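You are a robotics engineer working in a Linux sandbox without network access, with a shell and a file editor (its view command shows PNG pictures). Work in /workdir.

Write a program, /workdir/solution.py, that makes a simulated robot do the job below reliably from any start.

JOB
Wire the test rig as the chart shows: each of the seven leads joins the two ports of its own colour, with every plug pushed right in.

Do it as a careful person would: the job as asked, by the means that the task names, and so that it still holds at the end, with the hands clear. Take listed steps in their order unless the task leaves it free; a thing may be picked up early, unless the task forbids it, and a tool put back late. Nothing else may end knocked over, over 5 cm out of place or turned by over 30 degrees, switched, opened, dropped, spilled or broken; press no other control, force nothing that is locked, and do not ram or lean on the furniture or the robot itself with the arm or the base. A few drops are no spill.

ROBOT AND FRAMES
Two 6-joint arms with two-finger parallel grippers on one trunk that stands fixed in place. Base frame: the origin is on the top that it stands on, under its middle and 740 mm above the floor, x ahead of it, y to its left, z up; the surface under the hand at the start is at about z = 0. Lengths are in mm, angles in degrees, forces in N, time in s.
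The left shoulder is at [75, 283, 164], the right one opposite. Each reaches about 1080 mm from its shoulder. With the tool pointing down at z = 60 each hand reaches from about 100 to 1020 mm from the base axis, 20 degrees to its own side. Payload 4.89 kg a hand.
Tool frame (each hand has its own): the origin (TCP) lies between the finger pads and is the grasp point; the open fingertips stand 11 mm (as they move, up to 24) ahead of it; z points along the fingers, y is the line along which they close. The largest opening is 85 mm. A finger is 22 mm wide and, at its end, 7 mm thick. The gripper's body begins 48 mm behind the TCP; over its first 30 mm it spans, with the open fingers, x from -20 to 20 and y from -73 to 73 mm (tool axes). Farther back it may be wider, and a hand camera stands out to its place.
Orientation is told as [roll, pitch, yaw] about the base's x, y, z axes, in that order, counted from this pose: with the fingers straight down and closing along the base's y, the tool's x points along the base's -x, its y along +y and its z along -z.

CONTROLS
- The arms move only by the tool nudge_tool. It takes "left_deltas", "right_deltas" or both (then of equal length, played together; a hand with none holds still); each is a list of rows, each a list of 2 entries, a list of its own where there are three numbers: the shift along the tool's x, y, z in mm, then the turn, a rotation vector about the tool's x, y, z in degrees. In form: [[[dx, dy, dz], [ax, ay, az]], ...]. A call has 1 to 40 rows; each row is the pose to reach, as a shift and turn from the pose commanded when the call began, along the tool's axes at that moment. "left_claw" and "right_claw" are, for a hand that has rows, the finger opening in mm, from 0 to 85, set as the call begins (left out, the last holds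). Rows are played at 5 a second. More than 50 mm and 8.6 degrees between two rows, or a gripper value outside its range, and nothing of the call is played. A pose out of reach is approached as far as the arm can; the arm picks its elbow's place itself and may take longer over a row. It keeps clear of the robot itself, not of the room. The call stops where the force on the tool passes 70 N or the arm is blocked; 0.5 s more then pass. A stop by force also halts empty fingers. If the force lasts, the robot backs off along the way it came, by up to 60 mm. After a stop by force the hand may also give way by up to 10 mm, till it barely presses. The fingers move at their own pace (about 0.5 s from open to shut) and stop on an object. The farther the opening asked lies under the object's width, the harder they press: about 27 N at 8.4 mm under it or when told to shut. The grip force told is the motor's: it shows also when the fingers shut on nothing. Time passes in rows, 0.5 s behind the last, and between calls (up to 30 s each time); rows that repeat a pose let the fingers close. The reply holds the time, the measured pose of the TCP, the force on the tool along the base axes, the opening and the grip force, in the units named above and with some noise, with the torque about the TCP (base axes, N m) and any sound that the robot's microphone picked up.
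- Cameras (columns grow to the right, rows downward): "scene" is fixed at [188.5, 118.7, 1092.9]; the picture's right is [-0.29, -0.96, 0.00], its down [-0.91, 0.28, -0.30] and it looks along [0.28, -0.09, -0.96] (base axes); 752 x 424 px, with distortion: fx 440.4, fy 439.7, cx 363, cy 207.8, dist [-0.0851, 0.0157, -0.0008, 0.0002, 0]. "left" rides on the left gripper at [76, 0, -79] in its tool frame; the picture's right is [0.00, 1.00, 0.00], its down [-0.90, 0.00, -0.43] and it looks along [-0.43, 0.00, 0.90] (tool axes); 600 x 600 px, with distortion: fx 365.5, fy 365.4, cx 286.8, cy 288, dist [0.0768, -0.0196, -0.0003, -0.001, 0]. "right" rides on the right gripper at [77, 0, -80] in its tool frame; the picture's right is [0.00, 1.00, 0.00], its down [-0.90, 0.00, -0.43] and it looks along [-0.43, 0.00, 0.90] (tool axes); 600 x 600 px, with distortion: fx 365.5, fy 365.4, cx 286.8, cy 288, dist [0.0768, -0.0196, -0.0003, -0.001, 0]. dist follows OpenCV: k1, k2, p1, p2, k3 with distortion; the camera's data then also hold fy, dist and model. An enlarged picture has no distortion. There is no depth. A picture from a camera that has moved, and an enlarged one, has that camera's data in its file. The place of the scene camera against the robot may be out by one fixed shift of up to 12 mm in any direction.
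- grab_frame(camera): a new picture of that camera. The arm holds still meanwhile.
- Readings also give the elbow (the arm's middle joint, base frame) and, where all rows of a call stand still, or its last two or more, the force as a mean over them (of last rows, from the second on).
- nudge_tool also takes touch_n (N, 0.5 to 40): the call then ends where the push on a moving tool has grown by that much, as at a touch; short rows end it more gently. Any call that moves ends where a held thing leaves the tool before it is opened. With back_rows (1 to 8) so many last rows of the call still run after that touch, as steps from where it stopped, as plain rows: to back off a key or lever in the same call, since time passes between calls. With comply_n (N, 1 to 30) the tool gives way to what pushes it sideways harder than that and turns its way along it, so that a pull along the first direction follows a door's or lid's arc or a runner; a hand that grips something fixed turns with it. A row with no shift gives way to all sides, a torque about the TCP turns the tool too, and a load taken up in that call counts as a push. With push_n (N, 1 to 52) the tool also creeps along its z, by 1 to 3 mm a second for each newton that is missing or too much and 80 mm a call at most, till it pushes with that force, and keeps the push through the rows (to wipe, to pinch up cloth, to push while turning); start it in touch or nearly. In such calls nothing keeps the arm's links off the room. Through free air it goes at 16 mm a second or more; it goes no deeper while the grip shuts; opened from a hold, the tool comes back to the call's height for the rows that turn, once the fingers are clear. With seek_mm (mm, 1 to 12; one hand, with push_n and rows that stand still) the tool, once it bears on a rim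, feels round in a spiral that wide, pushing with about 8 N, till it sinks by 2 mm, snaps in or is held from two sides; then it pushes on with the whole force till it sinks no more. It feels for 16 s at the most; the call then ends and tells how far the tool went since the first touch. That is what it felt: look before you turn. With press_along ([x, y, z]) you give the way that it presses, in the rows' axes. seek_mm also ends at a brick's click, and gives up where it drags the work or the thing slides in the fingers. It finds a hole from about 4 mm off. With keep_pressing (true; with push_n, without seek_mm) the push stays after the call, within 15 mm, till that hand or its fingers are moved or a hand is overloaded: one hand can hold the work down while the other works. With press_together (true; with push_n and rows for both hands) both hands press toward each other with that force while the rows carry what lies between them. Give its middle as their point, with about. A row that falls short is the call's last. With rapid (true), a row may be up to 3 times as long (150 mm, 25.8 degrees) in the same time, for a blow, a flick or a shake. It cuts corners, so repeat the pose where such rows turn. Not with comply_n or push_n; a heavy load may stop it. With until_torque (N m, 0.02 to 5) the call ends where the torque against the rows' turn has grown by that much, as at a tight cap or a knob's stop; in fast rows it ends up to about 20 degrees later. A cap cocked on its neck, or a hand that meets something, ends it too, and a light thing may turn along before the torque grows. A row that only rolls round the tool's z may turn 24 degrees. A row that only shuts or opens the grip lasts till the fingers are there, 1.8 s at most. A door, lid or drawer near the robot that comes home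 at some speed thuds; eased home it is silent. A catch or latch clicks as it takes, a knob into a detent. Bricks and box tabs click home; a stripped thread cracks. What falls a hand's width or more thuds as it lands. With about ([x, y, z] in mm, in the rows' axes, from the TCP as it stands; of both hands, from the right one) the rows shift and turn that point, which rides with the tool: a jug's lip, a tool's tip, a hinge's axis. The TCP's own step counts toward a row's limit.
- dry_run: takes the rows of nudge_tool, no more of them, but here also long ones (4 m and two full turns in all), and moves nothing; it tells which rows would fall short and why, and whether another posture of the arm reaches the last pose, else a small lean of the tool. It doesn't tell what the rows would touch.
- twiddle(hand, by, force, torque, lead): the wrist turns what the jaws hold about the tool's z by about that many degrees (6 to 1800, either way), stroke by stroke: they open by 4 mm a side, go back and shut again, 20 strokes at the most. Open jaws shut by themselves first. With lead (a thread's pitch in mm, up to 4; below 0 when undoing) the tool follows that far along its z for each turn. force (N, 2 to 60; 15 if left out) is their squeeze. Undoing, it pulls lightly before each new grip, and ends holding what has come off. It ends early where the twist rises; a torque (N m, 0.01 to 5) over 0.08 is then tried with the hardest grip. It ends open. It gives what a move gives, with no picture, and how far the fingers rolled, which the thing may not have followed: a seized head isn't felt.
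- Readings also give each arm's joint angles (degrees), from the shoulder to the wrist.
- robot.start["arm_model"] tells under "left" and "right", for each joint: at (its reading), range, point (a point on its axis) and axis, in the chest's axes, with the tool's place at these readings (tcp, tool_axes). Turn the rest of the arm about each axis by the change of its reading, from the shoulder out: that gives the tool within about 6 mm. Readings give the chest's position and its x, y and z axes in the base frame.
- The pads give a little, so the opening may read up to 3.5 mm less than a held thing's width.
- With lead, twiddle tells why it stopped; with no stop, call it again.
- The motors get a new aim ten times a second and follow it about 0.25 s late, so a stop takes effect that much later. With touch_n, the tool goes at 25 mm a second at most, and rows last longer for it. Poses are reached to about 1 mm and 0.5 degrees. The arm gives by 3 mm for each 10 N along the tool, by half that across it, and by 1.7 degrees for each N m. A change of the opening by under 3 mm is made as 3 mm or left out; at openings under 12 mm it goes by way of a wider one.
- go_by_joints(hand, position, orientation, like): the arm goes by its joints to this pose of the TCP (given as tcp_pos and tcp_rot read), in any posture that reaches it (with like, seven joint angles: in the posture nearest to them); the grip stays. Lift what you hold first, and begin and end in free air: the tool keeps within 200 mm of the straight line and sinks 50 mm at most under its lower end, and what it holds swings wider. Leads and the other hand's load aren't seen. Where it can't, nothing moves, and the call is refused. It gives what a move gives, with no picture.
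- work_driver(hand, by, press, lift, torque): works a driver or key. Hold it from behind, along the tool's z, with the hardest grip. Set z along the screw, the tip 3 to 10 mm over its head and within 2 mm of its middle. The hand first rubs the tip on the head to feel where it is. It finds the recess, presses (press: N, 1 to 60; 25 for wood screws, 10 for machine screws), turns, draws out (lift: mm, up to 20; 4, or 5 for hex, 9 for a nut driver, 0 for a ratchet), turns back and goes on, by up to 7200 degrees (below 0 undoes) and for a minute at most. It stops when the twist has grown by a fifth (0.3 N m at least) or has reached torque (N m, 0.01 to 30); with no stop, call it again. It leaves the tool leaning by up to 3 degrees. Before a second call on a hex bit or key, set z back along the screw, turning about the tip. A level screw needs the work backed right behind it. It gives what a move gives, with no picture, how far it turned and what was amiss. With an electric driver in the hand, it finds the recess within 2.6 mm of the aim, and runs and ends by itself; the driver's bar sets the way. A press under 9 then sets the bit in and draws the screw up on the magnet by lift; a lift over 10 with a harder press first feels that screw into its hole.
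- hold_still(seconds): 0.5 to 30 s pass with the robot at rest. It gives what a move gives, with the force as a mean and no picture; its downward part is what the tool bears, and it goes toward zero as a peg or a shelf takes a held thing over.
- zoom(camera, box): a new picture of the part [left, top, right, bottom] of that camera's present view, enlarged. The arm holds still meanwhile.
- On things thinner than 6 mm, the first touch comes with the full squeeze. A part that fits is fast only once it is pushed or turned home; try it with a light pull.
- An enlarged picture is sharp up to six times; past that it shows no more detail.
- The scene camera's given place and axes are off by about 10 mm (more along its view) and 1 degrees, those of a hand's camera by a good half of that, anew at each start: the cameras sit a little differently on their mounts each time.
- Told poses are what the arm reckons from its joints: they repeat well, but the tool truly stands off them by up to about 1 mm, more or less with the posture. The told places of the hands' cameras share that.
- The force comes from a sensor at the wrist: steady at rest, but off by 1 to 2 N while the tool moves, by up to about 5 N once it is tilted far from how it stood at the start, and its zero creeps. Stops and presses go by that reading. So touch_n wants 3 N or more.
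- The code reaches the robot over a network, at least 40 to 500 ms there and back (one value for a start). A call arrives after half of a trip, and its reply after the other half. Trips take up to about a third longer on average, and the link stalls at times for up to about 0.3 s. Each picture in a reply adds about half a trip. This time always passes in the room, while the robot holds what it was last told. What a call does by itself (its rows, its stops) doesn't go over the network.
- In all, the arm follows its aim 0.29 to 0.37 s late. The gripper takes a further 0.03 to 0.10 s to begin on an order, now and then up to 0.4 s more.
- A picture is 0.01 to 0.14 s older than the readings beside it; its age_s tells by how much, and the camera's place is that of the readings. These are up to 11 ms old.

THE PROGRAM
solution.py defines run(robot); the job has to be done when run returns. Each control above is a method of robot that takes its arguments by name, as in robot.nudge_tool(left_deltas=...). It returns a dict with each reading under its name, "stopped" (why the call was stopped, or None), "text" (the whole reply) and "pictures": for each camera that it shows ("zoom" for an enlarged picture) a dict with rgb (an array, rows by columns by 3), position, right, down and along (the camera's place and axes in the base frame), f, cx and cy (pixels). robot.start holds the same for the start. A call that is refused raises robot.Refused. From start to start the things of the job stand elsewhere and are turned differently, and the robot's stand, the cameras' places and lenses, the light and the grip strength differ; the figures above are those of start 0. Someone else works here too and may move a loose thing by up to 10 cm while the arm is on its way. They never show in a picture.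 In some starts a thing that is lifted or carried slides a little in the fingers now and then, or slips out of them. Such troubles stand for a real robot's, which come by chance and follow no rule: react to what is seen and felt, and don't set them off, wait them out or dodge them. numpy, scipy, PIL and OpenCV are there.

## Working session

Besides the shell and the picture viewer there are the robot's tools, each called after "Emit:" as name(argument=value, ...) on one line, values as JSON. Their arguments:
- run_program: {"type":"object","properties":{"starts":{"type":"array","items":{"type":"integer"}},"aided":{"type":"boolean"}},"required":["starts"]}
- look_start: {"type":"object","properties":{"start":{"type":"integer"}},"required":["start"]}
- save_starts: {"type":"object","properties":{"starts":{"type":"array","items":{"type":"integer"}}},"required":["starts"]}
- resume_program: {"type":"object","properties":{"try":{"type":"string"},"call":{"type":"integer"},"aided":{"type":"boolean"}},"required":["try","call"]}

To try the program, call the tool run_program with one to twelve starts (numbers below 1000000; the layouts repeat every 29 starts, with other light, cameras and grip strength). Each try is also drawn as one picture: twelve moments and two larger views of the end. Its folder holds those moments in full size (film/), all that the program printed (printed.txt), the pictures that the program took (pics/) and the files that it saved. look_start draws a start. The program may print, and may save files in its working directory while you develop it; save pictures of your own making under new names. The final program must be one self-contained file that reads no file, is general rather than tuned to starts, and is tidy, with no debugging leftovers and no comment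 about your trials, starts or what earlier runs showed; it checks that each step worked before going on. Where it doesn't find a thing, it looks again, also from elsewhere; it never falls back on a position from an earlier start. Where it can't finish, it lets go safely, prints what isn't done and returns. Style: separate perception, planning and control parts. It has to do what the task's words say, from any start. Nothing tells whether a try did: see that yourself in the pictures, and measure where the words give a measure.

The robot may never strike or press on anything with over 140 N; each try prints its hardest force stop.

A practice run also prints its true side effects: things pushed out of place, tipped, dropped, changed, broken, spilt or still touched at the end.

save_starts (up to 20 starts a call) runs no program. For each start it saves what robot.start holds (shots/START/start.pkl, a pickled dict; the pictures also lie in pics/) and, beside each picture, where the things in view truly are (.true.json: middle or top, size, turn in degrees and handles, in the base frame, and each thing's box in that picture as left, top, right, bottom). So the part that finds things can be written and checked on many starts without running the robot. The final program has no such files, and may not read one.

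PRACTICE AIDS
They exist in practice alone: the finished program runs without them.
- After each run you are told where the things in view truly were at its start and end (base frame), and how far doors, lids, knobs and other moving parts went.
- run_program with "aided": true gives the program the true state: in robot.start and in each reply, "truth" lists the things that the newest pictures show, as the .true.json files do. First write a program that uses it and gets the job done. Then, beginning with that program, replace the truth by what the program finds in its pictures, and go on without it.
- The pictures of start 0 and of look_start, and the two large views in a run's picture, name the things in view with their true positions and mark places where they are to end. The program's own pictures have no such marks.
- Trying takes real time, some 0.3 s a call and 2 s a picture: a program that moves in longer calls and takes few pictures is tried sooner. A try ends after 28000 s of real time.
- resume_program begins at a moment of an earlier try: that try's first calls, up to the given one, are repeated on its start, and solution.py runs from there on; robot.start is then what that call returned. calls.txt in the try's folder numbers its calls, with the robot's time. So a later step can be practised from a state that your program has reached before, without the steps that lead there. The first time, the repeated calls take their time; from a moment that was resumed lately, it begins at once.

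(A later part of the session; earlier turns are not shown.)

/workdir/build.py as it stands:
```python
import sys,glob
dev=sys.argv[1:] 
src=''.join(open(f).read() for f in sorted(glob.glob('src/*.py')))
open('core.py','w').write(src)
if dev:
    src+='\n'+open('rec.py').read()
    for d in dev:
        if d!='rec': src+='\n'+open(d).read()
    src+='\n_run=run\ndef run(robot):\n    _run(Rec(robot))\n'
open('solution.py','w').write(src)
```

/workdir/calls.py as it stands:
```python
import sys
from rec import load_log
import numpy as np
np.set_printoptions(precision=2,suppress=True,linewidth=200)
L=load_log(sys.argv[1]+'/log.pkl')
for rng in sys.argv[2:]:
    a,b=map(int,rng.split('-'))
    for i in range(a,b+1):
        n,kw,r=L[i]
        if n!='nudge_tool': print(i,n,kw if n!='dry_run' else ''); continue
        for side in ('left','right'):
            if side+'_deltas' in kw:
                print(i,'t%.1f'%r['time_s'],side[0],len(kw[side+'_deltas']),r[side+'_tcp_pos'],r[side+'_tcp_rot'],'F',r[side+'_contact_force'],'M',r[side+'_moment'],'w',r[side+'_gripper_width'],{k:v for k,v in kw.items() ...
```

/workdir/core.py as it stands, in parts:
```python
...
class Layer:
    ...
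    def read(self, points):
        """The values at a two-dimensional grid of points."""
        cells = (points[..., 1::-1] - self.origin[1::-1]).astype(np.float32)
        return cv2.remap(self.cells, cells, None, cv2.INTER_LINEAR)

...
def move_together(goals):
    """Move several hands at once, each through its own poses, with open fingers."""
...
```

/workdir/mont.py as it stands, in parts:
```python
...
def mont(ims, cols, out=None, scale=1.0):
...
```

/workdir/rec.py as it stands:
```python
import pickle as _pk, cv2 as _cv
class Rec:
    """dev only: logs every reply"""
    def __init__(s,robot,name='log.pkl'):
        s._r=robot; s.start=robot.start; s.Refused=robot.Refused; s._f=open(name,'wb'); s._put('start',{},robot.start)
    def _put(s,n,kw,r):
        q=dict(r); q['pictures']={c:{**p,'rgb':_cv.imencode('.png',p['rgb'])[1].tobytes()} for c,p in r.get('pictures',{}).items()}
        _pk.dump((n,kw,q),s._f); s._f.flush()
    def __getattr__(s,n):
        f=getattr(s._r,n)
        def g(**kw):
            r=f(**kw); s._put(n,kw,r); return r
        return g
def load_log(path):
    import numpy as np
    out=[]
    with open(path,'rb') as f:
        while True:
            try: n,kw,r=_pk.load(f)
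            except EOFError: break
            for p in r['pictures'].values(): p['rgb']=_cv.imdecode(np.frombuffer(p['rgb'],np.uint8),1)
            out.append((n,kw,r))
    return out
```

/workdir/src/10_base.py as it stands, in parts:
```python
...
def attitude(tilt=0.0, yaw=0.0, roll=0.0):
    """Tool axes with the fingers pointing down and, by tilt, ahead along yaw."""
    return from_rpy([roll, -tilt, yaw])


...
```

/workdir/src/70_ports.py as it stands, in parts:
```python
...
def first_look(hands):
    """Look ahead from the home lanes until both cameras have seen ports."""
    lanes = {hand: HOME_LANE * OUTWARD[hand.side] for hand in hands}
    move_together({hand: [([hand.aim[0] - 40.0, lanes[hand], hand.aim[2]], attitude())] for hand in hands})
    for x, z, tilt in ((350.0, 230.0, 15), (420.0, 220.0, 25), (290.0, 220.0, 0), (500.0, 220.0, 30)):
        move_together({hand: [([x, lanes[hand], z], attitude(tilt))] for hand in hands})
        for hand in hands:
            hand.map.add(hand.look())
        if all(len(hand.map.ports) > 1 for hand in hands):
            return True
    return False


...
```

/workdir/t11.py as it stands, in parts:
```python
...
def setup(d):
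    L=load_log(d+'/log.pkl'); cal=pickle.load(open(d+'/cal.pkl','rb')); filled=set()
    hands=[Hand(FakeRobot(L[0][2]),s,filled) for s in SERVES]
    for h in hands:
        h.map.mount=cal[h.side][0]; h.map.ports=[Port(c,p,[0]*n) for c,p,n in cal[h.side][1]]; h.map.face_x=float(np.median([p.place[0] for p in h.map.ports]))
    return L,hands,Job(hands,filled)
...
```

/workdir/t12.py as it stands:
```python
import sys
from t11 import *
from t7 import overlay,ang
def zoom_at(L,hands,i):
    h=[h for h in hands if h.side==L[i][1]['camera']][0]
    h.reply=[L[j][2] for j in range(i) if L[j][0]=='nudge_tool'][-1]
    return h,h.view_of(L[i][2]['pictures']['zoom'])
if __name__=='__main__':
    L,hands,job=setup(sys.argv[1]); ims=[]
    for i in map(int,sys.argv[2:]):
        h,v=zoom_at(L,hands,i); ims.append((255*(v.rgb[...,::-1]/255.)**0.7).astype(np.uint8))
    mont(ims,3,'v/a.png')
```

View /workdir/v/a.png

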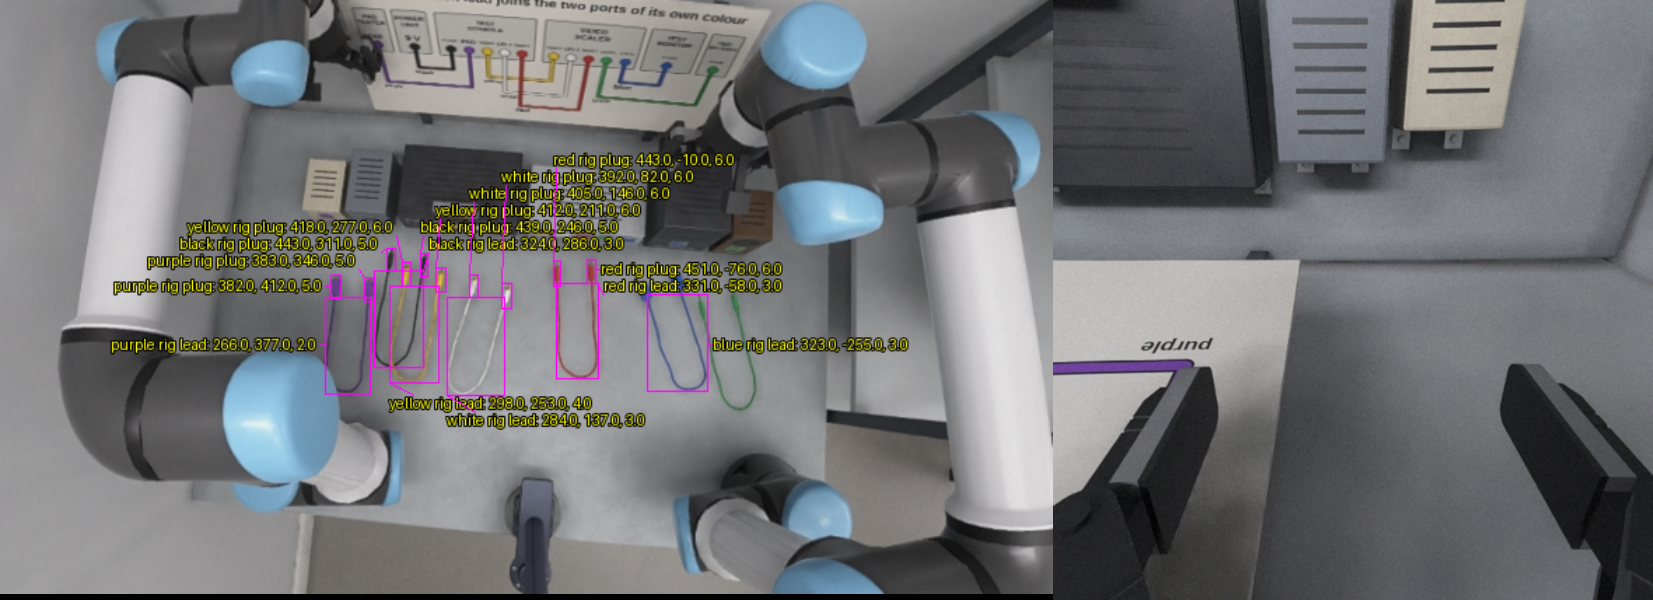

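```bash
cd /workdir && python3 - <<'E'
def sub(p,a,b):
    s=open(p).read(); assert s.count(a)==1,(p,a,s.count(a)); open(p,'w').write(s.replace(a,b))
sub('src/70_ports.py','''    """Look ahead from the home lanes until both cameras have seen ports."""''','''    """Draw straight back from the chart, then look ahead from the home lanes until both cameras have seen ports."""''')
sub('src/70_ports.py','''    move_together({hand: [([hand.aim[0] - 40.0, lanes[hand], hand.aim[2]], attitude())] for hand in hands})
''','''    move_together({hand: [([min(hand.aim[0] - 30.0, 450.0), y, hand.aim[2]], attitude())
                          for y in (hand.aim[1], lanes[hand])] for hand in hands})
''')
E
cat > qs.py <<'E'
import sys,re,collections,numpy as np
Q=collections.defaultdict(list)
for d in sys.argv[1:]:
    for l in open(d+'/notes.txt'):
        m=re.search(r'STEP t\d+ (\w+) .* sc (\S+)',l)
        if m: c=m[1]; Q['top',c].append((float(m[2]),d[5:],int(l.split()[0])))
        m=re.search(r'^ *(\d+)   (find|fit) .*q(\S+)',l)
        if m: Q[m[2],c].append((float(m[3]),d[5:],int(m[1])))
        m=re.search(r'^ *(\d+)   again (\S+)',l)
        if m: Q['again',c].append((float(m[2]),d[5:],int(m[1])))
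        m=re.search(r'^ *(\d+)   port (\w+) .*\] q(\S+)',l)
        if m: Q['port',m[2]].append((float(m[3]),d[5:],int(m[1])))
for k in sorted(Q):
    v=sorted(Q[k]); print(k,len(v),'med %.2f'%v[len(v)//2][0],' '.join('%.2f(%s:%d)'%(q,d.replace('_start','_'),i) for q,d,i in v[:3]))
E
python3 qs.py runs/02[678]_*
```

```text
('again', 'black') 56 med 0.66 0.57(028_47:190) 0.58(027_13:163) 0.58(027_13:191)
('again', 'blue') 56 med 0.61 0.53(027_16:657) 0.56(027_19:188) 0.57(026_34:562)
('again', 'green') 56 med 0.65 0.52(026_1:449) 0.53(027_4:329) 0.54(027_15:324)
('again', 'purple') 58 med 0.52 0.44(027_13:254) 0.46(028_21:483) 0.48(026_3:423)
('again', 'red') 56 med 0.67 0.50(027_12:339) 0.55(027_4:298) 0.55(028_28:249)
('again', 'white') 56 med 0.65 0.54(027_13:309) 0.54(028_47:474) 0.54(028_53:533)
('again', 'yellow') 56 med 0.68 0.54(027_56:249) 0.59(028_47:418) 0.60(028_21:428)
('find', 'black') 57 med 0.60 0.52(026_34:468) 0.54(027_4:439) 0.56(026_1:208)
('find', 'blue') 62 med 0.56 0.26(026_3:494) 0.47(027_9:538) 0.50(026_46:709)
('find', 'green') 56 med 0.56 0.49(027_9:365) 0.51(027_11:240) 0.51(027_4:317)
('find', 'purple') 59 med 0.53 0.41(028_39:356) 0.42(028_28:500) 0.46(027_16:511)
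('find', 'red') 57 med 0.62 0.53(026_1:350) 0.53(027_16:419) 0.57(027_11:96)
('find', 'white') 57 med 0.60 0.51(026_46:514) 0.56(028_31:462) 0.57(027_56:330)
('find', 'yellow') 59 med 0.65 0.55(027_9:506) 0.56(028_52:349) 0.60(027_14:385)
('fit', 'black') 57 med 0.66 0.49(026_34:473) 0.56(027_13:186) 0.58(027_14:555)
('fit', 'blue') 61 med 0.63 0.48(028_55:465) 0.50(027_9:543) 0.57(027_16:454)
('fit', 'green') 56 med 0.67 0.54(027_4:354) 0.55(027_4:322) 0.56(027_15:400)
('fit', 'purple') 59 med 0.58 0.50(028_28:505) 0.51(027_13:131) 0.51(028_39:361)
('fit', 'red') 56 med 0.68 0.51(028_20:451) 0.56(027_4:239) 0.58(027_15:292)
('fit', 'white') 56 med 0.67 0.54(028_53:529) 0.57(026_46:519) 0.58(027_13:305)
('fit', 'yellow') 57 med 0.70 0.55(027_9:511) 0.56(028_52:354) 0.62(027_13:217)
('port', 'black') 59 med 0.56 0.50(028_47:506) 0.51(026_1:543) 0.51(026_34:619)
('port', 'blue') 56 med 0.61 0.53(026_1:508) 0.53(026_34:572) 0.53(027_19:508)
('port', 'green') 62 med 0.59 0.55(026_34:574) 0.55(027_14:658) 0.55(027_16:669)
('port', 'purple') 56 med 0.57 0.51(027_14:681) 0.51(028_53:569) 0.52(027_11:569)
('port', 'red') 66 med 0.65 0.60(027_4:491) 0.61(026_1:512) 0.61(026_34:576)
('port', 'white') 58 med 0.61 0.53(028_53:559) 0.55(028_25:571) 0.56(026_3:573)
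('port', 'yellow') 56 med 0.66 0.61(028_52:547) 0.62(027_11:553) 0.62(027_14:665)
('top', 'black') 64 med 0.90 0.55(028_25:193) 0.55(028_25:482) 0.59(027_12:90)
('top', 'blue') 84 med 0.92 0.58(028_20:472) 0.68(026_3:517) 0.76(026_34:491)
('top', 'green') 63 med 0.90 0.75(027_6:456) 0.80(028_53:417) 0.84(028_20:174)
('top', 'purple') 68 med 0.94 0.72(027_6:507) 0.76(027_6:526) 0.83(026_3:406)
('top', 'red') 67 med 0.89 0.80(028_53:470) 0.82(027_56:749) 0.84(027_6:253)
('top', 'white') 62 med 0.74 0.56(028_31:457) 0.58(028_53:386) 0.59(027_19:462)
('top', 'yellow') 63 med 0.90 0.73(028_47:148) 0.77(028_22:511) 0.84(027_19:346)
```

```bash
cd /workdir && cat > zs.py <<'E'
from t12 import *
ims=[];cache={}
for a in sys.argv[1:]:
    d,i=a.split(':'); i=int(i); d='runs/'+d.replace('_','_start')
    if d not in cache: cache={d:setup(d)}
    L,hands,job=cache[d]
    while L[i][0]!='zoom': i-=1
    h,v=zoom_at(L,hands,i); im=cv2.resize(v.rgb[...,::-1].copy(),(400,400),interpolation=cv2.INTER_AREA); cv2.putText(im,a,(5,390),0,0.6,(0,255,255),1); ims.append(im)
mont(ims,4,'v/a.png')
E
python3 zs.py 028_39:356 028_28:500 027_13:254 028_21:483 026_3:494 028_28:340 027_16:458 027_16:489; sed -n '/^ 323/,/^ 35/p' runs/028_start28/notes.txt | cut -c1-150; python3 calls.py runs/028_start28 334-345 | cut -c1-200
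```

```text
 323 STEP t504 purple [360.6 385.1] yaw 23 sc 0.94 -> 385 tilt 4 open 26 cost 2.5 sb 19 entry [0. 0.]
 328   find [ 0.   0.3 -0.2] [-1.4  0.6] q0.53
 332   grip z 1.0 w 15.8 tilt 3 32.8
 333   fit [-0.1  0.9 -0. ] [-1.6  0. ] q0.57
 340   again 0.53 [ 0.5 -0.2  0.4] [1. 0.] 0.54 
 342   SEEK [-1.3  1.3  0. ] stopped in row 3 (left hand): it sank and bears again, or is held from two sides; the commanded pose is now the measured 
 343  ! start_in the pin doesn't find the hole
 348  ! plug_in the pin doesn't find the hole
 357 STEP t569 blue [ 432.3 -246.4] yaw 17 sc 0.94 -> -281 tilt 21 open 30 cost 2.8 sb 19 entry [0. 0.]
334 t526.7 l 9 [342.1, 377.3, 83.1] [-0.1, -2.5, 23.3] F [-1.0, 0.9, -1.4] M [-0.13, -0.16, 0.0] w 15.8 {'touch_n': 7.0}  
335 t529.8 l 6 [399.4, 384.5, 84.1] [-0.2, -4.4, 0.1] F [-1.8, 1.0, -0.6] M [-0.16, -0.27, 0.02] w 15.8 {'touch_n': 8.0}  
336 t532.0 l 5 [424.1, 384.6, 61.8] [-0.1, -4.3, 0.2] F [-1.2, 1.6, 0.0] M [-0.24, -0.17, 0.0] w 15.8 {'touch_n': 8.0}  
337 t533.1 l 1 [424.0, 384.8, 62.9] [-0.1, -4.3, 0.2] F [-1.1, 1.5, 0.7] M [-0.23, -0.13, 0.01] w 15.8 {}  
338 t534.2 l 1 [424.3, 383.7, 62.8] [-0.1, -4.3, 0.2] F [-1.1, 1.7, 0.0] M [-0.26, -0.15, 0.0] w 15.8 {}  
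339 t535.2 l 1 [424.3, 383.6, 61.6] [-0.1, -4.3, 0.2] F [-1.1, 0.9, 0.3] M [-0.13, -0.14, 0.0] w 15.8 {}  
340 zoom {'camera': 'left', 'box': [197, 318, 380, 501]}
341 t538.6 l 9 [433.7, 384.5, 62.2] [-0.1, -3.8, 0.2] F [-14.1, 0.6, 3.5] M [-0.1, -0.1, 0.01] w 15.8 {'touch_n': 15.0}  
342 t544.3 l 3 [433.8, 384.6, 62.2] [1.8, -3.8, -0.6] F [-1.3, 1.3, 0.0] M [-0.2, -0.22, -0.02] w 15.8 {'push_n': 10.0, 'seek_mm': 4.0, 'press_along': [-0.9972696427481994, -0.0013055992561854099, 0.0
343 t545.7 l 3 [434.0, 384.5, 62.4] [1.8, -3.4, -0.5] F [-12.9, 2.0, 2.6] M [-0.23, -0.06, 0.01] w 15.8 {'touch_n': 15.0}  
344 t548.5 l 7 [399.2, 384.8, 84.4] [1.9, -3.9, -0.6] F [-1.3, 1.0, -1.1] M [-0.14, -0.21, -0.01] w 15.8 {'touch_n': 25.0}  
345 t551.7 l 6 [342.4, 376.4, 82.6] [0.2, -4.1, 22.5] F [-0.9, 0.9, -0.2] M [-0.12, -0.14, 0.0] w 15.8 {'touch_n': 8.0}  
```

View /workdir/v/a.png

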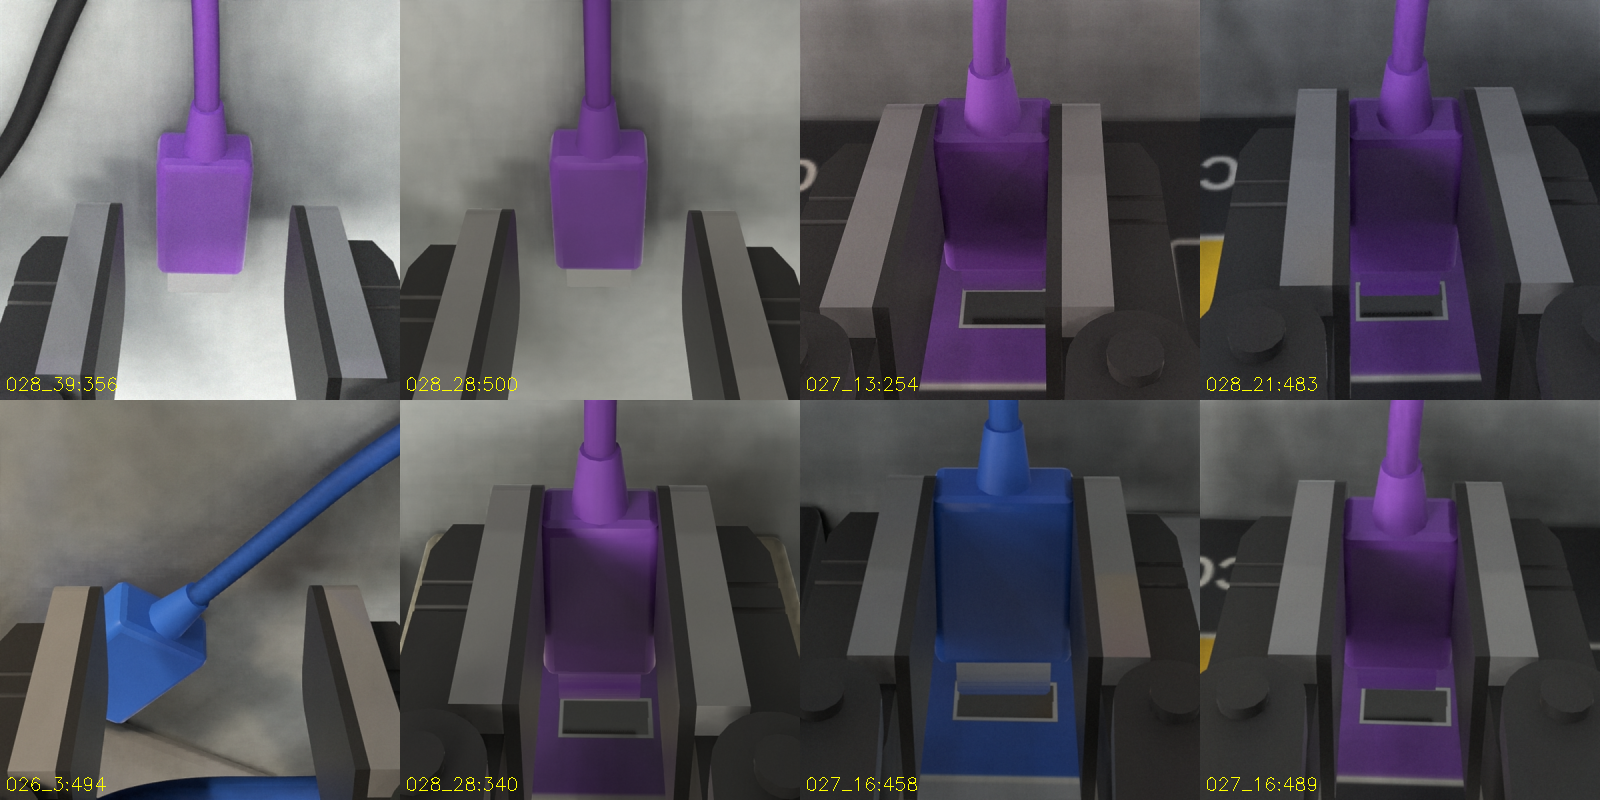

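```bash
cd /workdir && python3 build.py rec dev.py && rm -rf old3 && cp -r src old3 && df -h . | tail -1
```

```text
/dev/vda        252G  8.2G   73G  11% /
```

Emit:
run_program(starts=[50,75,85,63,35,43,45,51,38,32,29,82])

```text
start 50: the program ran to its end; ended at 776 s after 522 calls; force stops 0; side effects: none; picture: runs/030_start50/film.png
truly, at the start (base frame, mm): purple rig lead middle [266.0, 377.0, 2.0]; purple rig plug middle [382.0, 412.0, 5.0], turned -90.0 degrees; purple rig plug middle [383.0, 346.0, 5.0], turned -90.0 degrees; black rig lead middle [324.0, 286.0, 3.0]; black rig plug middle [443.0, 311.0, 5.0], turned -94.0 degrees; black rig plug middle [439.0, 246.0, 5.0], turned -94.0 degrees; yellow rig lead middle [298.0, 253.0, 4.0]; yellow rig plug middle [418.0, 277.0, 6.0], turned -95.0 degrees; yellow rig plug middle [412.0, 211.0, 6.0], turned -95.0 degrees; white rig lead middle [284.0, 137.0, 3.0]; white rig plug middle [405.0, 146.0, 6.0], turned -101.0 degrees; white rig plug middle [392.0, 82.0, 6.0], turned -101.0 degrees; red rig lead middle [331.0, -58.0, 3.0]; red rig plug middle [443.0, -10.0, 6.0], turned -83.0 degrees; red rig plug middle [451.0, -76.0, 6.0], turned -83.0 degrees; blue rig lead middle [323.0, -255.0, 3.0]
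truly, at the end (base frame, mm): purple rig lead middle [391.0, 331.0, 26.0]; purple rig plug middle [496.0, 435.0, 42.0], turned -90.0 degrees; purple rig plug middle [496.0, 222.0, 42.0], turned -92.0 degrees; black rig lead middle [381.0, 300.0, 21.0]; black rig plug middle [496.0, 348.0, 42.0], turned -90.0 degrees; black rig plug middle [495.0, 264.0, 42.0], turned -90.0 degrees; yellow rig lead middle [384.0, 102.0, 23.0]; yellow rig plug middle [495.0, 180.0, 42.0], turned -90.0 degrees; yellow rig plug middle [496.0, 28.0, 42.0], turned -90.0 degrees; white rig lead middle [385.0, 67.0, 22.0]; white rig plug middle [496.0, 140.0, 42.0], turned -90.0 degrees; white rig plug middle [496.0, -12.0, 42.0], turned -91.0 degrees; red rig lead middle [384.0, 22.0, 22.0]; red rig plug middle [495.0, 100.0, 42.0], turned -90.0 degrees; red rig plug middle [496.0, -52.0, 42.0], turned -91.0 degrees; blue rig lead middle [382.0, -178.0, 21.0]
All seven leads are plugged in.

start 75: the program ran to its end; ended at 1210 s after 772 calls; force stops 0; side effects: none; picture: runs/030_start75/film.png
truly, at the start (base frame, mm): purple rig lead middle [255.0, 425.0, 2.0]; purple rig plug middle [373.0, 454.0, 5.0], turned -92.0 degrees; purple rig plug middle [371.0, 388.0, 5.0], turned -92.0 degrees; black rig lead middle [162.0, 169.0, 3.0]; black rig plug middle [279.0, 203.0, 5.0], turned -90.0 degrees; black rig plug middle [279.0, 137.0, 5.0], turned -90.0 degrees; yellow rig lead middle [245.0, 82.0, 5.0]; yellow rig plug middle [344.0, 149.0, 6.0], turned -77.0 degrees; yellow rig plug middle [358.0, 85.0, 6.0], turned -77.0 degrees; white rig lead middle [198.0, -32.0, 3.0]; white rig plug middle [285.0, 52.0, 6.0], turned -62.0 degrees; white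 rig plug middle [317.0, -5.0, 6.0], turned -62.0 degrees; red rig lead middle [230.0, -59.0, 4.0]; red rig plug middle [364.0, -51.0, 6.0], turned -96.0 degrees; red rig plug middle [323.0, -118.0, 6.0], turned -101.0 degrees; blue rig lead middle [113.0, -192.0, 3.0]
truly, at the end (base frame, mm): purple rig lead middle [292.0, 278.0, 23.0]; purple rig plug middle [396.0, 385.0, 42.0], turned -90.0 degrees; purple rig plug middle [396.0, 172.0, 42.0], turned -90.0 degrees; black rig lead middle [302.0, 205.0, 22.0]; black rig plug middle [396.0, 298.0, 42.0], turned -89.0 degrees; black rig plug middle [396.0, 213.0, 42.0], turned -88.0 degrees; yellow rig lead middle [292.0, 57.0, 21.0]; yellow rig plug middle [396.0, 130.0, 42.0], turned -90.0 degrees; yellow rig plug middle [395.0, -22.0, 42.0], turned -91.0 degrees; white rig lead middle [309.0, -8.0, 27.0]; white rig plug middle [395.0, 89.0, 42.0], turned -87.0 degrees; white rig plug middle [395.0, -61.0, 42.0], turned -91.0 degrees; red rig lead middle [299.0, -44.0, 20.0]; red rig plug middle [396.0, 50.0, 42.0], turned -89.0 degrees; red rig plug middle [395.0, -102.0, 42.0], turned -90.0 degrees; blue rig lead middle [293.0, -243.0, 22.0]
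setback: a finger landed on something
setback: the fingers shut on nothing
setback: stopped in row 9 (right hand): the held thing left the tool; the commanded pose is now the measured one
All seven leads are plugged in.

start 85: the program ran to its end; ended at 1398 s after 765 calls; force stops 1, the hardest at 113 N; side effects: none; picture: runs/030_start85/film.png
truly, at the start (base frame, mm): purple rig lead middle [195.0, 292.0, 3.0]; purple rig plug middle [310.0, 334.0, 5.0], turned -87.0 degrees; purple rig plug middle [315.0, 251.0, 5.0], turned -93.0 degrees; black rig lead middle [290.0, 240.0, 3.0]; black rig plug middle [399.0, 288.0, 5.0], turned -89.0 degrees; black rig plug middle [412.0, 223.0, 5.0], turned -80.0 degrees; yellow rig lead middle [267.0, 101.0, 3.0]; yellow rig plug middle [389.0, 108.0, 6.0], turned -102.0 degrees; yellow rig plug middle [375.0, 43.0, 6.0], turned -102.0 degrees; white rig lead middle [291.0, -83.0, 3.0]; white rig plug middle [401.0, -32.0, 6.0], turned -81.0 degrees; white rig plug middle [412.0, -97.0, 6.0], turned -81.0 degrees; red rig lead middle [283.0, -233.0, 5.0]; red rig plug middle [361.0, -146.0, 6.0], turned -62.0 degrees; red rig plug middle [405.0, -200.0, 6.0], turned -62.0 degrees; blue rig lead middle [279.0, -266.0, 3.0]
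truly, at the end (base frame, mm): purple rig lead middle [341.0, 229.0, 26.0]; purple rig plug middle [446.0, 335.0, 42.0], turned -90.0 degrees; purple rig plug middle [446.0, 122.0, 42.0], turned -90.0 degrees; black rig lead middle [332.0, 201.0, 21.0]; black rig plug middle [446.0, 248.0, 42.0], turned -90.0 degrees; black rig plug middle [446.0, 164.0, 42.0], turned -90.0 degrees; yellow rig lead middle [334.0, 6.0, 22.0]; yellow rig plug middle [446.0, 80.0, 42.0], turned -89.0 degrees; yellow rig plug middle [446.0, -72.0, 42.0], turned -91.0 degrees; white rig lead middle [335.0, -38.0, 21.0]; white rig plug middle [446.0, 40.0, 42.0], turned -90.0 degrees; white rig plug middle [446.0, -112.0, 42.0], turned -90.0 degrees; red rig lead middle [334.0, -74.0, 23.0]; red rig plug middle [446.0, 0.0, 42.0], turned -89.0 degrees; red rig plug middle [446.0, -152.0, 42.0], turned -90.0 degrees; blue rig lead middle [333.0, -272.0, 20.0]
All seven leads are plugged in.

start 63: the program ran to its end; ended at 1131 s after 732 calls; force stops 0; side effects: none; picture: runs/030_start63/film.png
truly, at the start (base frame, mm): purple rig lead middle [265.0, 398.0, 2.0]; purple rig plug middle [383.0, 370.0, 5.0], turned -119.0 degrees; purple rig plug middle [351.0, 312.0, 5.0], turned -119.0 degrees; black rig lead middle [267.0, 187.0, 3.0]; black rig plug middle [386.0, 211.0, 5.0], turned -94.0 degrees; black rig plug middle [381.0, 145.0, 5.0], turned -94.0 degrees; yellow rig lead middle [274.0, 148.0, 3.0]; yellow rig plug middle [393.0, 176.0, 6.0], turned -92.0 degrees; yellow rig plug middle [390.0, 110.0, 6.0], turned -92.0 degrees; white rig lead middle [250.0, -82.0, 3.0]; white rig plug middle [342.0, -2.0, 6.0], turned -64.0 degrees;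 white rig plug middle [370.0, -61.0, 6.0], turned -64.0 degrees; red rig lead middle [219.0, -187.0, 3.0]; red rig plug middle [316.0, -114.0, 6.0], turned -69.0 degrees; red rig plug middle [340.0, -175.0, 6.0], turned -69.0 degrees; blue rig lead middle [267.0, -332.0, 3.0]
truly, at the end (base frame, mm): purple rig lead middle [341.0, 227.0, 21.0]; purple rig plug middle [445.0, 334.0, 42.0], turned -86.0 degrees; purple rig plug middle [446.0, 122.0, 42.0], turned -91.0 degrees; black rig lead middle [357.0, 152.0, 24.0]; black rig plug middle [446.0, 248.0, 42.0], turned -89.0 degrees; black rig plug middle [446.0, 164.0, 42.0], turned -89.0 degrees; yellow rig lead middle [340.0, 21.0, 21.0]; yellow rig plug middle [446.0, 80.0, 42.0], turned -90.0 degrees; yellow rig plug middle [445.0, -72.0, 42.0], turned -91.0 degrees; white rig lead middle [347.0, -2.0, 20.0]; white rig plug middle [446.0, 40.0, 42.0], turned -91.0 degrees; white rig plug middle [446.0, -112.0, 42.0], turned -91.0 degrees; red rig lead middle [376.0, -13.0, 34.0]; red rig plug middle [445.0, 1.0, 42.0], turned -93.0 degrees; red rig plug middle [446.0, -151.0, 42.0], turned -93.0 degrees; blue rig lead middle [332.0, -291.0, 21.0]
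setback: the fingers shut on nothing
setback: the fingers shut on nothing
setback: the fingers shut on nothing
All seven leads are plugged in.

start 35: the program ran to its end; ended at 1267 s after 758 calls; force stops 0; side effects: none; picture: runs/030_start35/film.png
truly, at the start (base frame, mm): purple rig lead middle [287.0, 335.0, 3.0]; purple rig plug middle [399.0, 386.0, 5.0], turned -79.0 degrees; purple rig plug middle [406.0, 323.0, 5.0], turned -82.0 degrees; black rig lead middle [261.0, 264.0, 4.0]; black rig plug middle [376.0, 278.0, 5.0], turned -103.0 degrees; black rig plug middle [378.0, 216.0, 5.0], turned -99.0 degrees; yellow rig lead middle [286.0, 86.0, 5.0]; yellow rig plug middle [396.0, 136.0, 6.0], turned -82.0 degrees; yellow rig plug middle [405.0, 70.0, 6.0], turned -82.0 degrees; white rig lead middle [198.0, 116.0, 3.0]; white rig plug middle [320.0, 120.0, 6.0], turned -104.0 degrees; white rig plug middle [305.0, 56.0, 6.0], turned -104.0 degrees; red rig lead middle [236.0, -76.0, 3.0]; red rig plug middle [358.0, -78.0, 6.0], turned -107.0 degrees; red rig plug middle [339.0, -141.0, 6.0], turned -107.0 degrees; blue rig lead middle [162.0, -194.0, 3.0]
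truly, at the end (base frame, mm): purple rig lead middle [342.0, 276.0, 22.0]; purple rig plug middle [446.0, 385.0, 42.0], turned -89.0 degrees; purple rig plug middle [446.0, 172.0, 42.0], turned -90.0 degrees; black rig lead middle [336.0, 239.0, 17.0]; black rig plug middle [444.0, 297.0, 42.0], turned -88.0 degrees; black rig plug middle [446.0, 214.0, 42.0], turned -90.0 degrees; yellow rig lead middle [337.0, 49.0, 22.0]; yellow rig plug middle [446.0, 130.0, 42.0], turned -90.0 degrees; yellow rig plug middle [446.0, -22.0, 42.0], turned -90.0 degrees; white rig lead middle [346.0, 20.0, 25.0]; white rig plug middle [445.0, -62.0, 42.0], turned -90.0 degrees; white rig plug middle [445.0, 90.0, 42.0], turned -89.0 degrees; red rig lead middle [335.0, -28.0, 23.0]; red rig plug middle [446.0, 50.0, 42.0], turned -90.0 degrees; red rig plug middle [446.0, -102.0, 42.0], turned -90.0 degrees; blue rig lead middle [332.0, -234.0, 21.0]
setback: the fingers shut on nothing
setback: the fingers shut on nothing
setback: the fingers shut on nothing
setback: the fingers shut on nothing
setback: the fingers shut on nothing
setback: the fingers shut on nothing
All seven leads are plugged in.

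start 43: the program ran to its end; ended at 1049 s after 697 calls; force stops 0; side effects: none; picture: runs/030_start43/film.png
truly, at the start (base frame, mm): purple rig lead middle [238.0, 289.0, 3.0]; purple rig plug middle [328.0, 375.0, 5.0], turned -58.0 degrees; purple rig plug middle [353.0, 313.0, 5.0], turned -58.0 degrees; black rig lead middle [243.0, 228.0, 5.0]; black rig plug middle [361.0, 235.0, 5.0], turned -98.0 degrees; black rig plug middle [357.0, 220.0, 5.0], turned -82.0 degrees; yellow rig lead middle [246.0, 161.0, 3.0]; yellow rig plug middle [362.0, 156.0, 6.0], turned -108.0 degrees; yellow rig plug middle [354.0, 97.0, 6.0], turned -108.0 degrees; white rig lead middle [300.0, 49.0, 3.0]; white rig plug middle [419.0, 91.0, 6.0], turned -97.0 degrees; white rig plug middle [411.0, 26.0, 6.0], turned -97.0 degrees; red rig lead middle [271.0, -60.0, 3.0]; red rig plug middle [393.0, -52.0, 6.0], turned -102.0 degrees; red rig plug middle [379.0, -116.0, 6.0], turned -102.0 degrees; blue rig lead middle [256.0, -288.0, 6.0]
truly, at the end (base frame, mm): purple rig lead middle [352.0, 295.0, 33.0]; purple rig plug middle [445.0, 384.0, 42.0], turned -86.0 degrees; purple rig plug middle [446.0, 172.0, 42.0], turned -92.0 degrees; black rig lead middle [341.0, 247.0, 25.0]; black rig plug middle [446.0, 298.0, 41.0], turned -71.0 degrees; black rig plug middle [446.0, 214.0, 41.0], turned -92.0 degrees; yellow rig lead middle [334.0, 56.0, 23.0]; yellow rig plug middle [445.0, 130.0, 42.0], turned -90.0 degrees; yellow rig plug middle [446.0, -22.0, 42.0], turned -90.0 degrees; white rig lead middle [337.0, -3.0, 22.0]; white rig plug middle [446.0, 90.0, 42.0], turned -90.0 degrees; white rig plug middle [446.0, -62.0,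 42.0], turned -90.0 degrees; red rig lead middle [335.0, -18.0, 21.0]; red rig plug middle [445.0, 50.0, 42.0], turned -90.0 degrees; red rig plug middle [446.0, -102.0, 42.0], turned -90.0 degrees; blue rig lead middle [334.0, -233.0, 22.0]
setback: the fingers hold something else than the plug's body
setback: the fingers shut on nothing
setback: the fingers hold something else than the plug's body
setback: stopped in row 10 (left hand): the force on the tool changed by as much as was asked; the commanded pose now lies on the row's line, as far along as the tool got
All seven leads are plugged in.

start 45: the program ran to its end; ended at 995 s after 549 calls; force stops 0; side effects: none; picture: runs/030_start45/film.png
truly, at the start (base frame, mm): purple rig lead middle [303.0, 472.0, 3.0]; purple rig plug middle [418.0, 431.0, 5.0], turned -126.0 degrees; purple rig plug middle [378.0, 377.0, 5.0], turned -126.0 degrees; black rig lead middle [325.0, 374.0, 3.0]; black rig plug middle [446.0, 378.0, 5.0], turned -104.0 degrees; black rig plug middle [430.0, 314.0, 5.0], turned -104.0 degrees; yellow rig lead middle [338.0, 171.0, 3.0]; yellow rig plug middle [456.0, 194.0, 6.0], turned -93.0 degrees; yellow rig plug middle [453.0, 130.0, 6.0], turned -96.0 degrees; white rig lead middle [324.0, 54.0, 3.0]; white rig plug middle [445.0, 81.0, 6.0], turned -91.0 degrees; white rig plug middle [438.0, 16.0, 6.0], turned -97.0 degrees; red rig lead middle [303.0, -75.0, 3.0]; red rig plug middle [428.0, -49.0, 6.0], turned -94.0 degrees; red rig plug middle [412.0, -114.0, 6.0], turned -89.0 degrees; blue rig lead middle [219.0, -127.0, 4.0]
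truly, at the end (base frame, mm): purple rig lead middle [391.0, 329.0, 25.0]; purple rig plug middle [496.0, 435.0, 42.0], turned -90.0 degrees; purple rig plug middle [496.0, 222.0, 42.0], turned -90.0 degrees; black rig lead middle [381.0, 304.0, 21.0]; black rig plug middle [495.0, 348.0, 42.0], turned -89.0 degrees; black rig plug middle [495.0, 264.0, 42.0], turned -90.0 degrees; yellow rig lead middle [385.0, 106.0, 22.0]; yellow rig plug middle [496.0, 180.0, 42.0], turned -89.0 degrees; yellow rig plug middle [496.0, 28.0, 42.0], turned -90.0 degrees; white rig lead middle [384.0, 61.0, 21.0]; white rig plug middle [495.0, 140.0, 42.0], turned -90.0 degrees; white rig plug middle [496.0, -12.0, 42.0], turned -90.0 degrees; red rig lead middle [385.0, 16.0, 22.0]; red rig plug middle [496.0, 100.0, 42.0], turned -89.0 degrees; red rig plug middle [496.0, -52.0, 42.0], turned -90.0 degrees; blue rig lead middle [381.0, -185.0, 22.0]
setback: the pin doesn't find the hole
All seven leads are plugged in.

start 51: the program ran to its end; ended at 926 s after 589 calls; force stops 0; side effects: none; picture: runs/030_start51/film.png
truly, at the start (base frame, mm): purple rig lead middle [257.0, 254.0, 3.0]; purple rig plug middle [377.0, 253.0, 5.0], turned -107.0 degrees; purple rig plug middle [362.0, 188.0, 5.0], turned -107.0 degrees; black rig lead middle [339.0, 261.0, 3.0]; black rig plug middle [461.0, 262.0, 5.0], turned -105.0 degrees; black rig plug middle [443.0, 198.0, 5.0], turned -105.0 degrees; yellow rig lead middle [340.0, 62.0, 3.0]; yellow rig plug middle [449.0, 115.0, 6.0], turned -80.0 degrees; yellow rig plug middle [461.0, 50.0, 6.0], turned -80.0 degrees; white rig lead middle [327.0, -31.0, 3.0]; white rig plug middle [446.0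, -6.0, 6.0], turned -94.0 degrees; white rig plug middle [442.0, -72.0, 6.0], turned -94.0 degrees; red rig lead middle [342.0, -119.0, 3.0]; red rig plug middle [464.0, -107.0, 6.0], turned -100.0 degrees; red rig plug middle [452.0, -172.0, 6.0], turned -100.0 degrees; blue rig lead middle [191.0, -223.0, 3.0]
truly, at the end (base frame, mm): purple rig lead middle [392.0, 229.0, 22.0]; purple rig plug middle [496.0, 335.0, 42.0], turned -89.0 degrees; purple rig plug middle [496.0, 122.0, 42.0], turned -90.0 degrees; black rig lead middle [381.0, 206.0, 21.0]; black rig plug middle [495.0, 165.0, 42.0], turned -92.0 degrees; yellow rig lead middle [384.0, 5.0, 22.0]; yellow rig plug middle [496.0, 80.0, 42.0], turned -90.0 degrees; yellow rig plug middle [496.0, -72.0, 42.0], turned -90.0 degrees; white rig lead middle [389.0, -50.0, 19.0]; white rig plug middle [495.0, 39.0, 42.0], turned -88.0 degrees; white rig plug middle [496.0, -112.0, 42.0], turned -90.0 degrees; red rig lead middle [384.0, -77.0, 23.0]; red rig plug middle [496.0, 0.0, 42.0], turned -90.0 degrees; red rig plug middle [496.0, -152.0, 42.0], turned -91.0 degrees; blue rig lead middle [382.0, -278.0, 22.0]; blue rig plug middle [496.0, -236.0, 42.0], turned -90.0 degrees
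All seven leads are plugged in.

start 38: the program ran to its end; ended at 1071 s after 700 calls; force stops 0; side effects: none; picture: runs/030_start38/film.png
truly, at the start (base frame, mm): purple rig lead middle [290.0, 366.0, 2.0]; purple rig plug middle [394.0, 428.0, 5.0], turned -75.0 degrees; purple rig plug middle [411.0, 364.0, 5.0], turned -75.0 degrees; black rig lead middle [258.0, 277.0, 3.0]; black rig plug middle [373.0, 317.0, 5.0], turned -87.0 degrees; black rig plug middle [377.0, 251.0, 5.0], turned -86.0 degrees; yellow rig lead middle [292.0, 246.0, 4.0]; yellow rig plug middle [408.0, 284.0, 6.0], turned -88.0 degrees; yellow rig plug middle [411.0, 218.0, 6.0], turned -87.0 degrees; white rig lead middle [287.0, 132.0, 3.0]; white rig plug middle [409.0, 137.0, 6.0], turned -103.0 degrees; white rig plug middle [394.0, 73.0, 6.0], turned -103.0 degrees; red rig lead middle [282.0, -63.0, 3.0]; red rig plug middle [387.0, -9.0, 6.0], turned -81.0 degrees; red rig plug middle [407.0, -72.0, 6.0], turned -79.0 degrees; blue rig lead middle [216.0, -94.0, 4.0]
truly, at the end (base frame, mm): purple rig lead middle [341.0, 331.0, 25.0]; purple rig plug middle [446.0, 435.0, 42.0], turned -90.0 degrees; purple rig plug middle [446.0, 223.0, 42.0], turned -92.0 degrees; black rig lead middle [331.0, 300.0, 20.0]; black rig plug middle [446.0, 348.0, 41.0], turned -89.0 degrees; black rig plug middle [445.0, 264.0, 42.0], turned -90.0 degrees; yellow rig lead middle [334.0, 103.0, 21.0]; yellow rig plug middle [446.0, 180.0, 42.0], turned -89.0 degrees; yellow rig plug middle [445.0, 28.0, 42.0], turned -91.0 degrees; white rig lead middle [386.0, -7.0, 34.0]; white rig plug middle [446.0, 139.0, 42.0], turned -87.0 degrees; white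 rig plug middle [446.0, -13.0, 42.0], turned -87.0 degrees; red rig lead middle [335.0, 22.0, 20.0]; red rig plug middle [446.0, 100.0, 42.0], turned -89.0 degrees; red rig plug middle [446.0, -52.0, 42.0], turned -90.0 degrees; blue rig lead middle [338.0, -159.0, 21.0]
setback: stopped in row 18 (right hand): the force on the tool changed by as much as was asked; the commanded pose now lies on the row's line, as far along as the tool got
setback: stopped in row 15 (right hand): the force on the tool changed by as much as was asked; the commanded pose now lies on the row's line, as far along as the tool got
setback: stopped in row 15 (right hand): the force on the tool changed by as much as was asked; the commanded pose now lies on the row's line, as far along as the tool got
All seven leads are plugged in.

start 32: the program ran to its end; ended at 846 s after 572 calls; force stops 0; side effects: none; picture: runs/030_start32/film.png
truly, at the start (base frame, mm): purple rig lead middle [207.0, 277.0, 2.0]; purple rig plug middle [308.0, 344.0, 5.0], turned -72.0 degrees; purple rig plug middle [328.0, 282.0, 5.0], turned -72.0 degrees; black rig lead middle [362.0, 343.0, 5.0]; black rig plug middle [474.0, 304.0, 5.0], turned -124.0 degrees; black rig plug middle [438.0, 249.0, 5.0], turned -124.0 degrees; yellow rig lead middle [276.0, 166.0, 3.0]; yellow rig plug middle [397.0, 185.0, 6.0], turned -97.0 degrees; yellow rig plug middle [388.0, 119.0, 6.0], turned -97.0 degrees; white rig lead middle [342.0, 40.0, 3.0]; white rig plug middle [456.0, 84.0, 6.0], turned -85.0 degrees; white rig plug middle [462.0, 18.0, 6.0], turned -85.0 degrees; red rig lead middle [217.0, -4.0, 4.0]; red rig plug middle [335.0, 30.0, 6.0], turned -91.0 degrees; red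 rig plug middle [335.0, -37.0, 6.0], turned -89.0 degrees; blue rig lead middle [332.0, -77.0, 3.0]
truly, at the end (base frame, mm): purple rig lead middle [392.0, 329.0, 23.0]; purple rig plug middle [495.0, 435.0, 43.0], turned -90.0 degrees; purple rig plug middle [496.0, 222.0, 42.0], turned -90.0 degrees; black rig lead middle [407.0, 358.0, 36.0]; black rig plug middle [496.0, 348.0, 43.0], turned -91.0 degrees; black rig plug middle [496.0, 265.0, 42.0], turned -92.0 degrees; yellow rig lead middle [384.0, 105.0, 23.0]; yellow rig plug middle [496.0, 180.0, 42.0], turned -90.0 degrees; yellow rig plug middle [496.0, 28.0, 42.0], turned -90.0 degrees; white rig lead middle [384.0, 67.0, 22.0]; white rig plug middle [496.0, 140.0, 42.0], turned -89.0 degrees; white rig plug middle [496.0, -12.0, 42.0], turned -91.0 degrees; red rig lead middle [385.0, 21.0, 22.0]; red rig plug middle [496.0, 100.0, 42.0], turned -90.0 degrees; red rig plug middle [496.0, -52.0, 42.0], turned -90.0 degrees; blue rig lead middle [385.0, -164.0, 22.0]
All seven leads are plugged in.

start 29: the program ran to its end; ended at 990 s after 624 calls; force stops 0; side effects: none; picture: runs/030_start29/film.png
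truly, at the start (base frame, mm): purple rig lead middle [346.0, 410.0, 2.0]; purple rig plug middle [463.0, 443.0, 5.0], turned -90.0 degrees; purple rig plug middle [462.0, 377.0, 5.0], turned -90.0 degrees; black rig lead middle [342.0, 260.0, 3.0]; black rig plug middle [458.0, 296.0, 5.0], turned -88.0 degrees; black rig plug middle [460.0, 230.0, 5.0], turned -88.0 degrees; yellow rig lead middle [275.0, 161.0, 3.0]; yellow rig plug middle [397.0, 160.0, 6.0], turned -106.0 degrees; yellow rig plug middle [378.0, 96.0, 6.0], turned -106.0 degrees; white rig lead middle [336.0, 21.0, 3.0]; white rig plug middle [458.0, 26.0, 6.0], turned -103.0 degrees; white rig plug middle [442.0, -39.0, 6.0], turned -103.0 degrees; red rig lead middle [229.0, -114.0, 3.0]; red rig plug middle [339.0, -61.0, 6.0], turned -80.0 degrees; red rig plug middle [350.0, -126.0, 6.0], turned -80.0 degrees; blue rig lead middle [262.0, -222.0, 4.0]
truly, at the end (base frame, mm): purple rig lead middle [396.0, 292.0, 25.0]; purple rig plug middle [495.0, 384.0, 42.0], turned -88.0 degrees; purple rig plug middle [496.0, 173.0, 42.0], turned -91.0 degrees; black rig lead middle [381.0, 256.0, 21.0]; black rig plug middle [495.0, 298.0, 42.0], turned -90.0 degrees; black rig plug middle [496.0, 214.0, 42.0], turned -90.0 degrees; yellow rig lead middle [384.0, 57.0, 21.0]; yellow rig plug middle [495.0, 130.0, 42.0], turned -90.0 degrees; yellow rig plug middle [495.0, -21.0, 42.0], turned -92.0 degrees; white rig lead middle [384.0, 15.0, 22.0]; white rig plug middle [496.0, 90.0, 42.0], turned -90.0 degrees; white rig plug middle [496.0, -62.0, 42.0], turned -91.0 degrees; red rig lead middle [384.0, -24.0, 22.0]; red rig plug middle [496.0, 50.0, 42.0], turned -90.0 degrees; red rig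 plug middle [496.0, -102.0, 42.0], turned -90.0 degrees; blue rig lead middle [382.0, -228.0, 21.0]
setback: the pin doesn't find the hole
setback: stopped in row 3 (left hand): the force on the tool changed by as much as was asked; the commanded pose now lies on the row's line, as far along as the tool got
All seven leads are plugged in.

start 82: the program ran to its end; ended at 851 s after 560 calls; force stops 0; side effects: none; picture: runs/030_start82/film.png
truly, at the start (base frame, mm): purple rig lead middle [237.0, 237.0, 2.0]; purple rig plug middle [357.0, 255.0, 5.0], turned -97.0 degrees; purple rig plug middle [349.0, 190.0, 5.0], turned -97.0 degrees; black rig lead middle [342.0, 256.0, 3.0]; black rig plug middle [458.0, 293.0, 5.0], turned -89.0 degrees; black rig plug middle [459.0, 227.0, 5.0], turned -89.0 degrees; yellow rig lead middle [333.0, 47.0, 3.0]; yellow rig plug middle [441.0, 104.0, 6.0], turned -80.0 degrees; yellow rig plug middle [455.0, 40.0, 6.0], turned -78.0 degrees; white rig lead middle [248.0, 21.0, 4.0]; white rig plug middle [358.0, 30.0, 6.0], turned -105.0 degrees; white rig plug middle [371.0, 1.0, 6.0], turned -86.0 degrees; red rig lead middle [226.0, -136.0, 3.0]; red rig plug middle [347.0, -120.0, 6.0], turned -98.0 degrees; red rig plug middle [338.0, -185.0, 6.0], turned -98.0 degrees; blue rig lead middle [295.0, -283.0, 4.0]
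truly, at the end (base frame, mm): purple rig lead middle [391.0, 229.0, 24.0]; purple rig plug middle [496.0, 335.0, 42.0], turned -90.0 degrees; purple rig plug middle [496.0, 122.0, 42.0], turned -91.0 degrees; black rig lead middle [381.0, 202.0, 21.0]; black rig plug middle [496.0, 248.0, 41.0], turned -90.0 degrees; black rig plug middle [496.0, 164.0, 42.0], turned -90.0 degrees; yellow rig lead middle [388.0, -14.0, 22.0]; yellow rig plug middle [496.0, 80.0, 42.0], turned -89.0 degrees; yellow rig plug middle [496.0, -72.0, 42.0], turned -89.0 degrees; white rig lead middle [385.0, -32.0, 22.0]; white rig plug middle [496.0, 40.0, 42.0], turned -90.0 degrees; white rig plug middle [496.0, -112.0, 42.0], turned -91.0 degrees; red rig lead middle [384.0, -77.0, 21.0]; red rig plug middle [495.0, 0.0, 42.0], turned -89.0 degrees; red rig plug middle [496.0, -152.0, 42.0], turned -90.0 degrees; blue rig lead middle [382.0, -281.0, 21.0]
All seven leads are plugged in.
```

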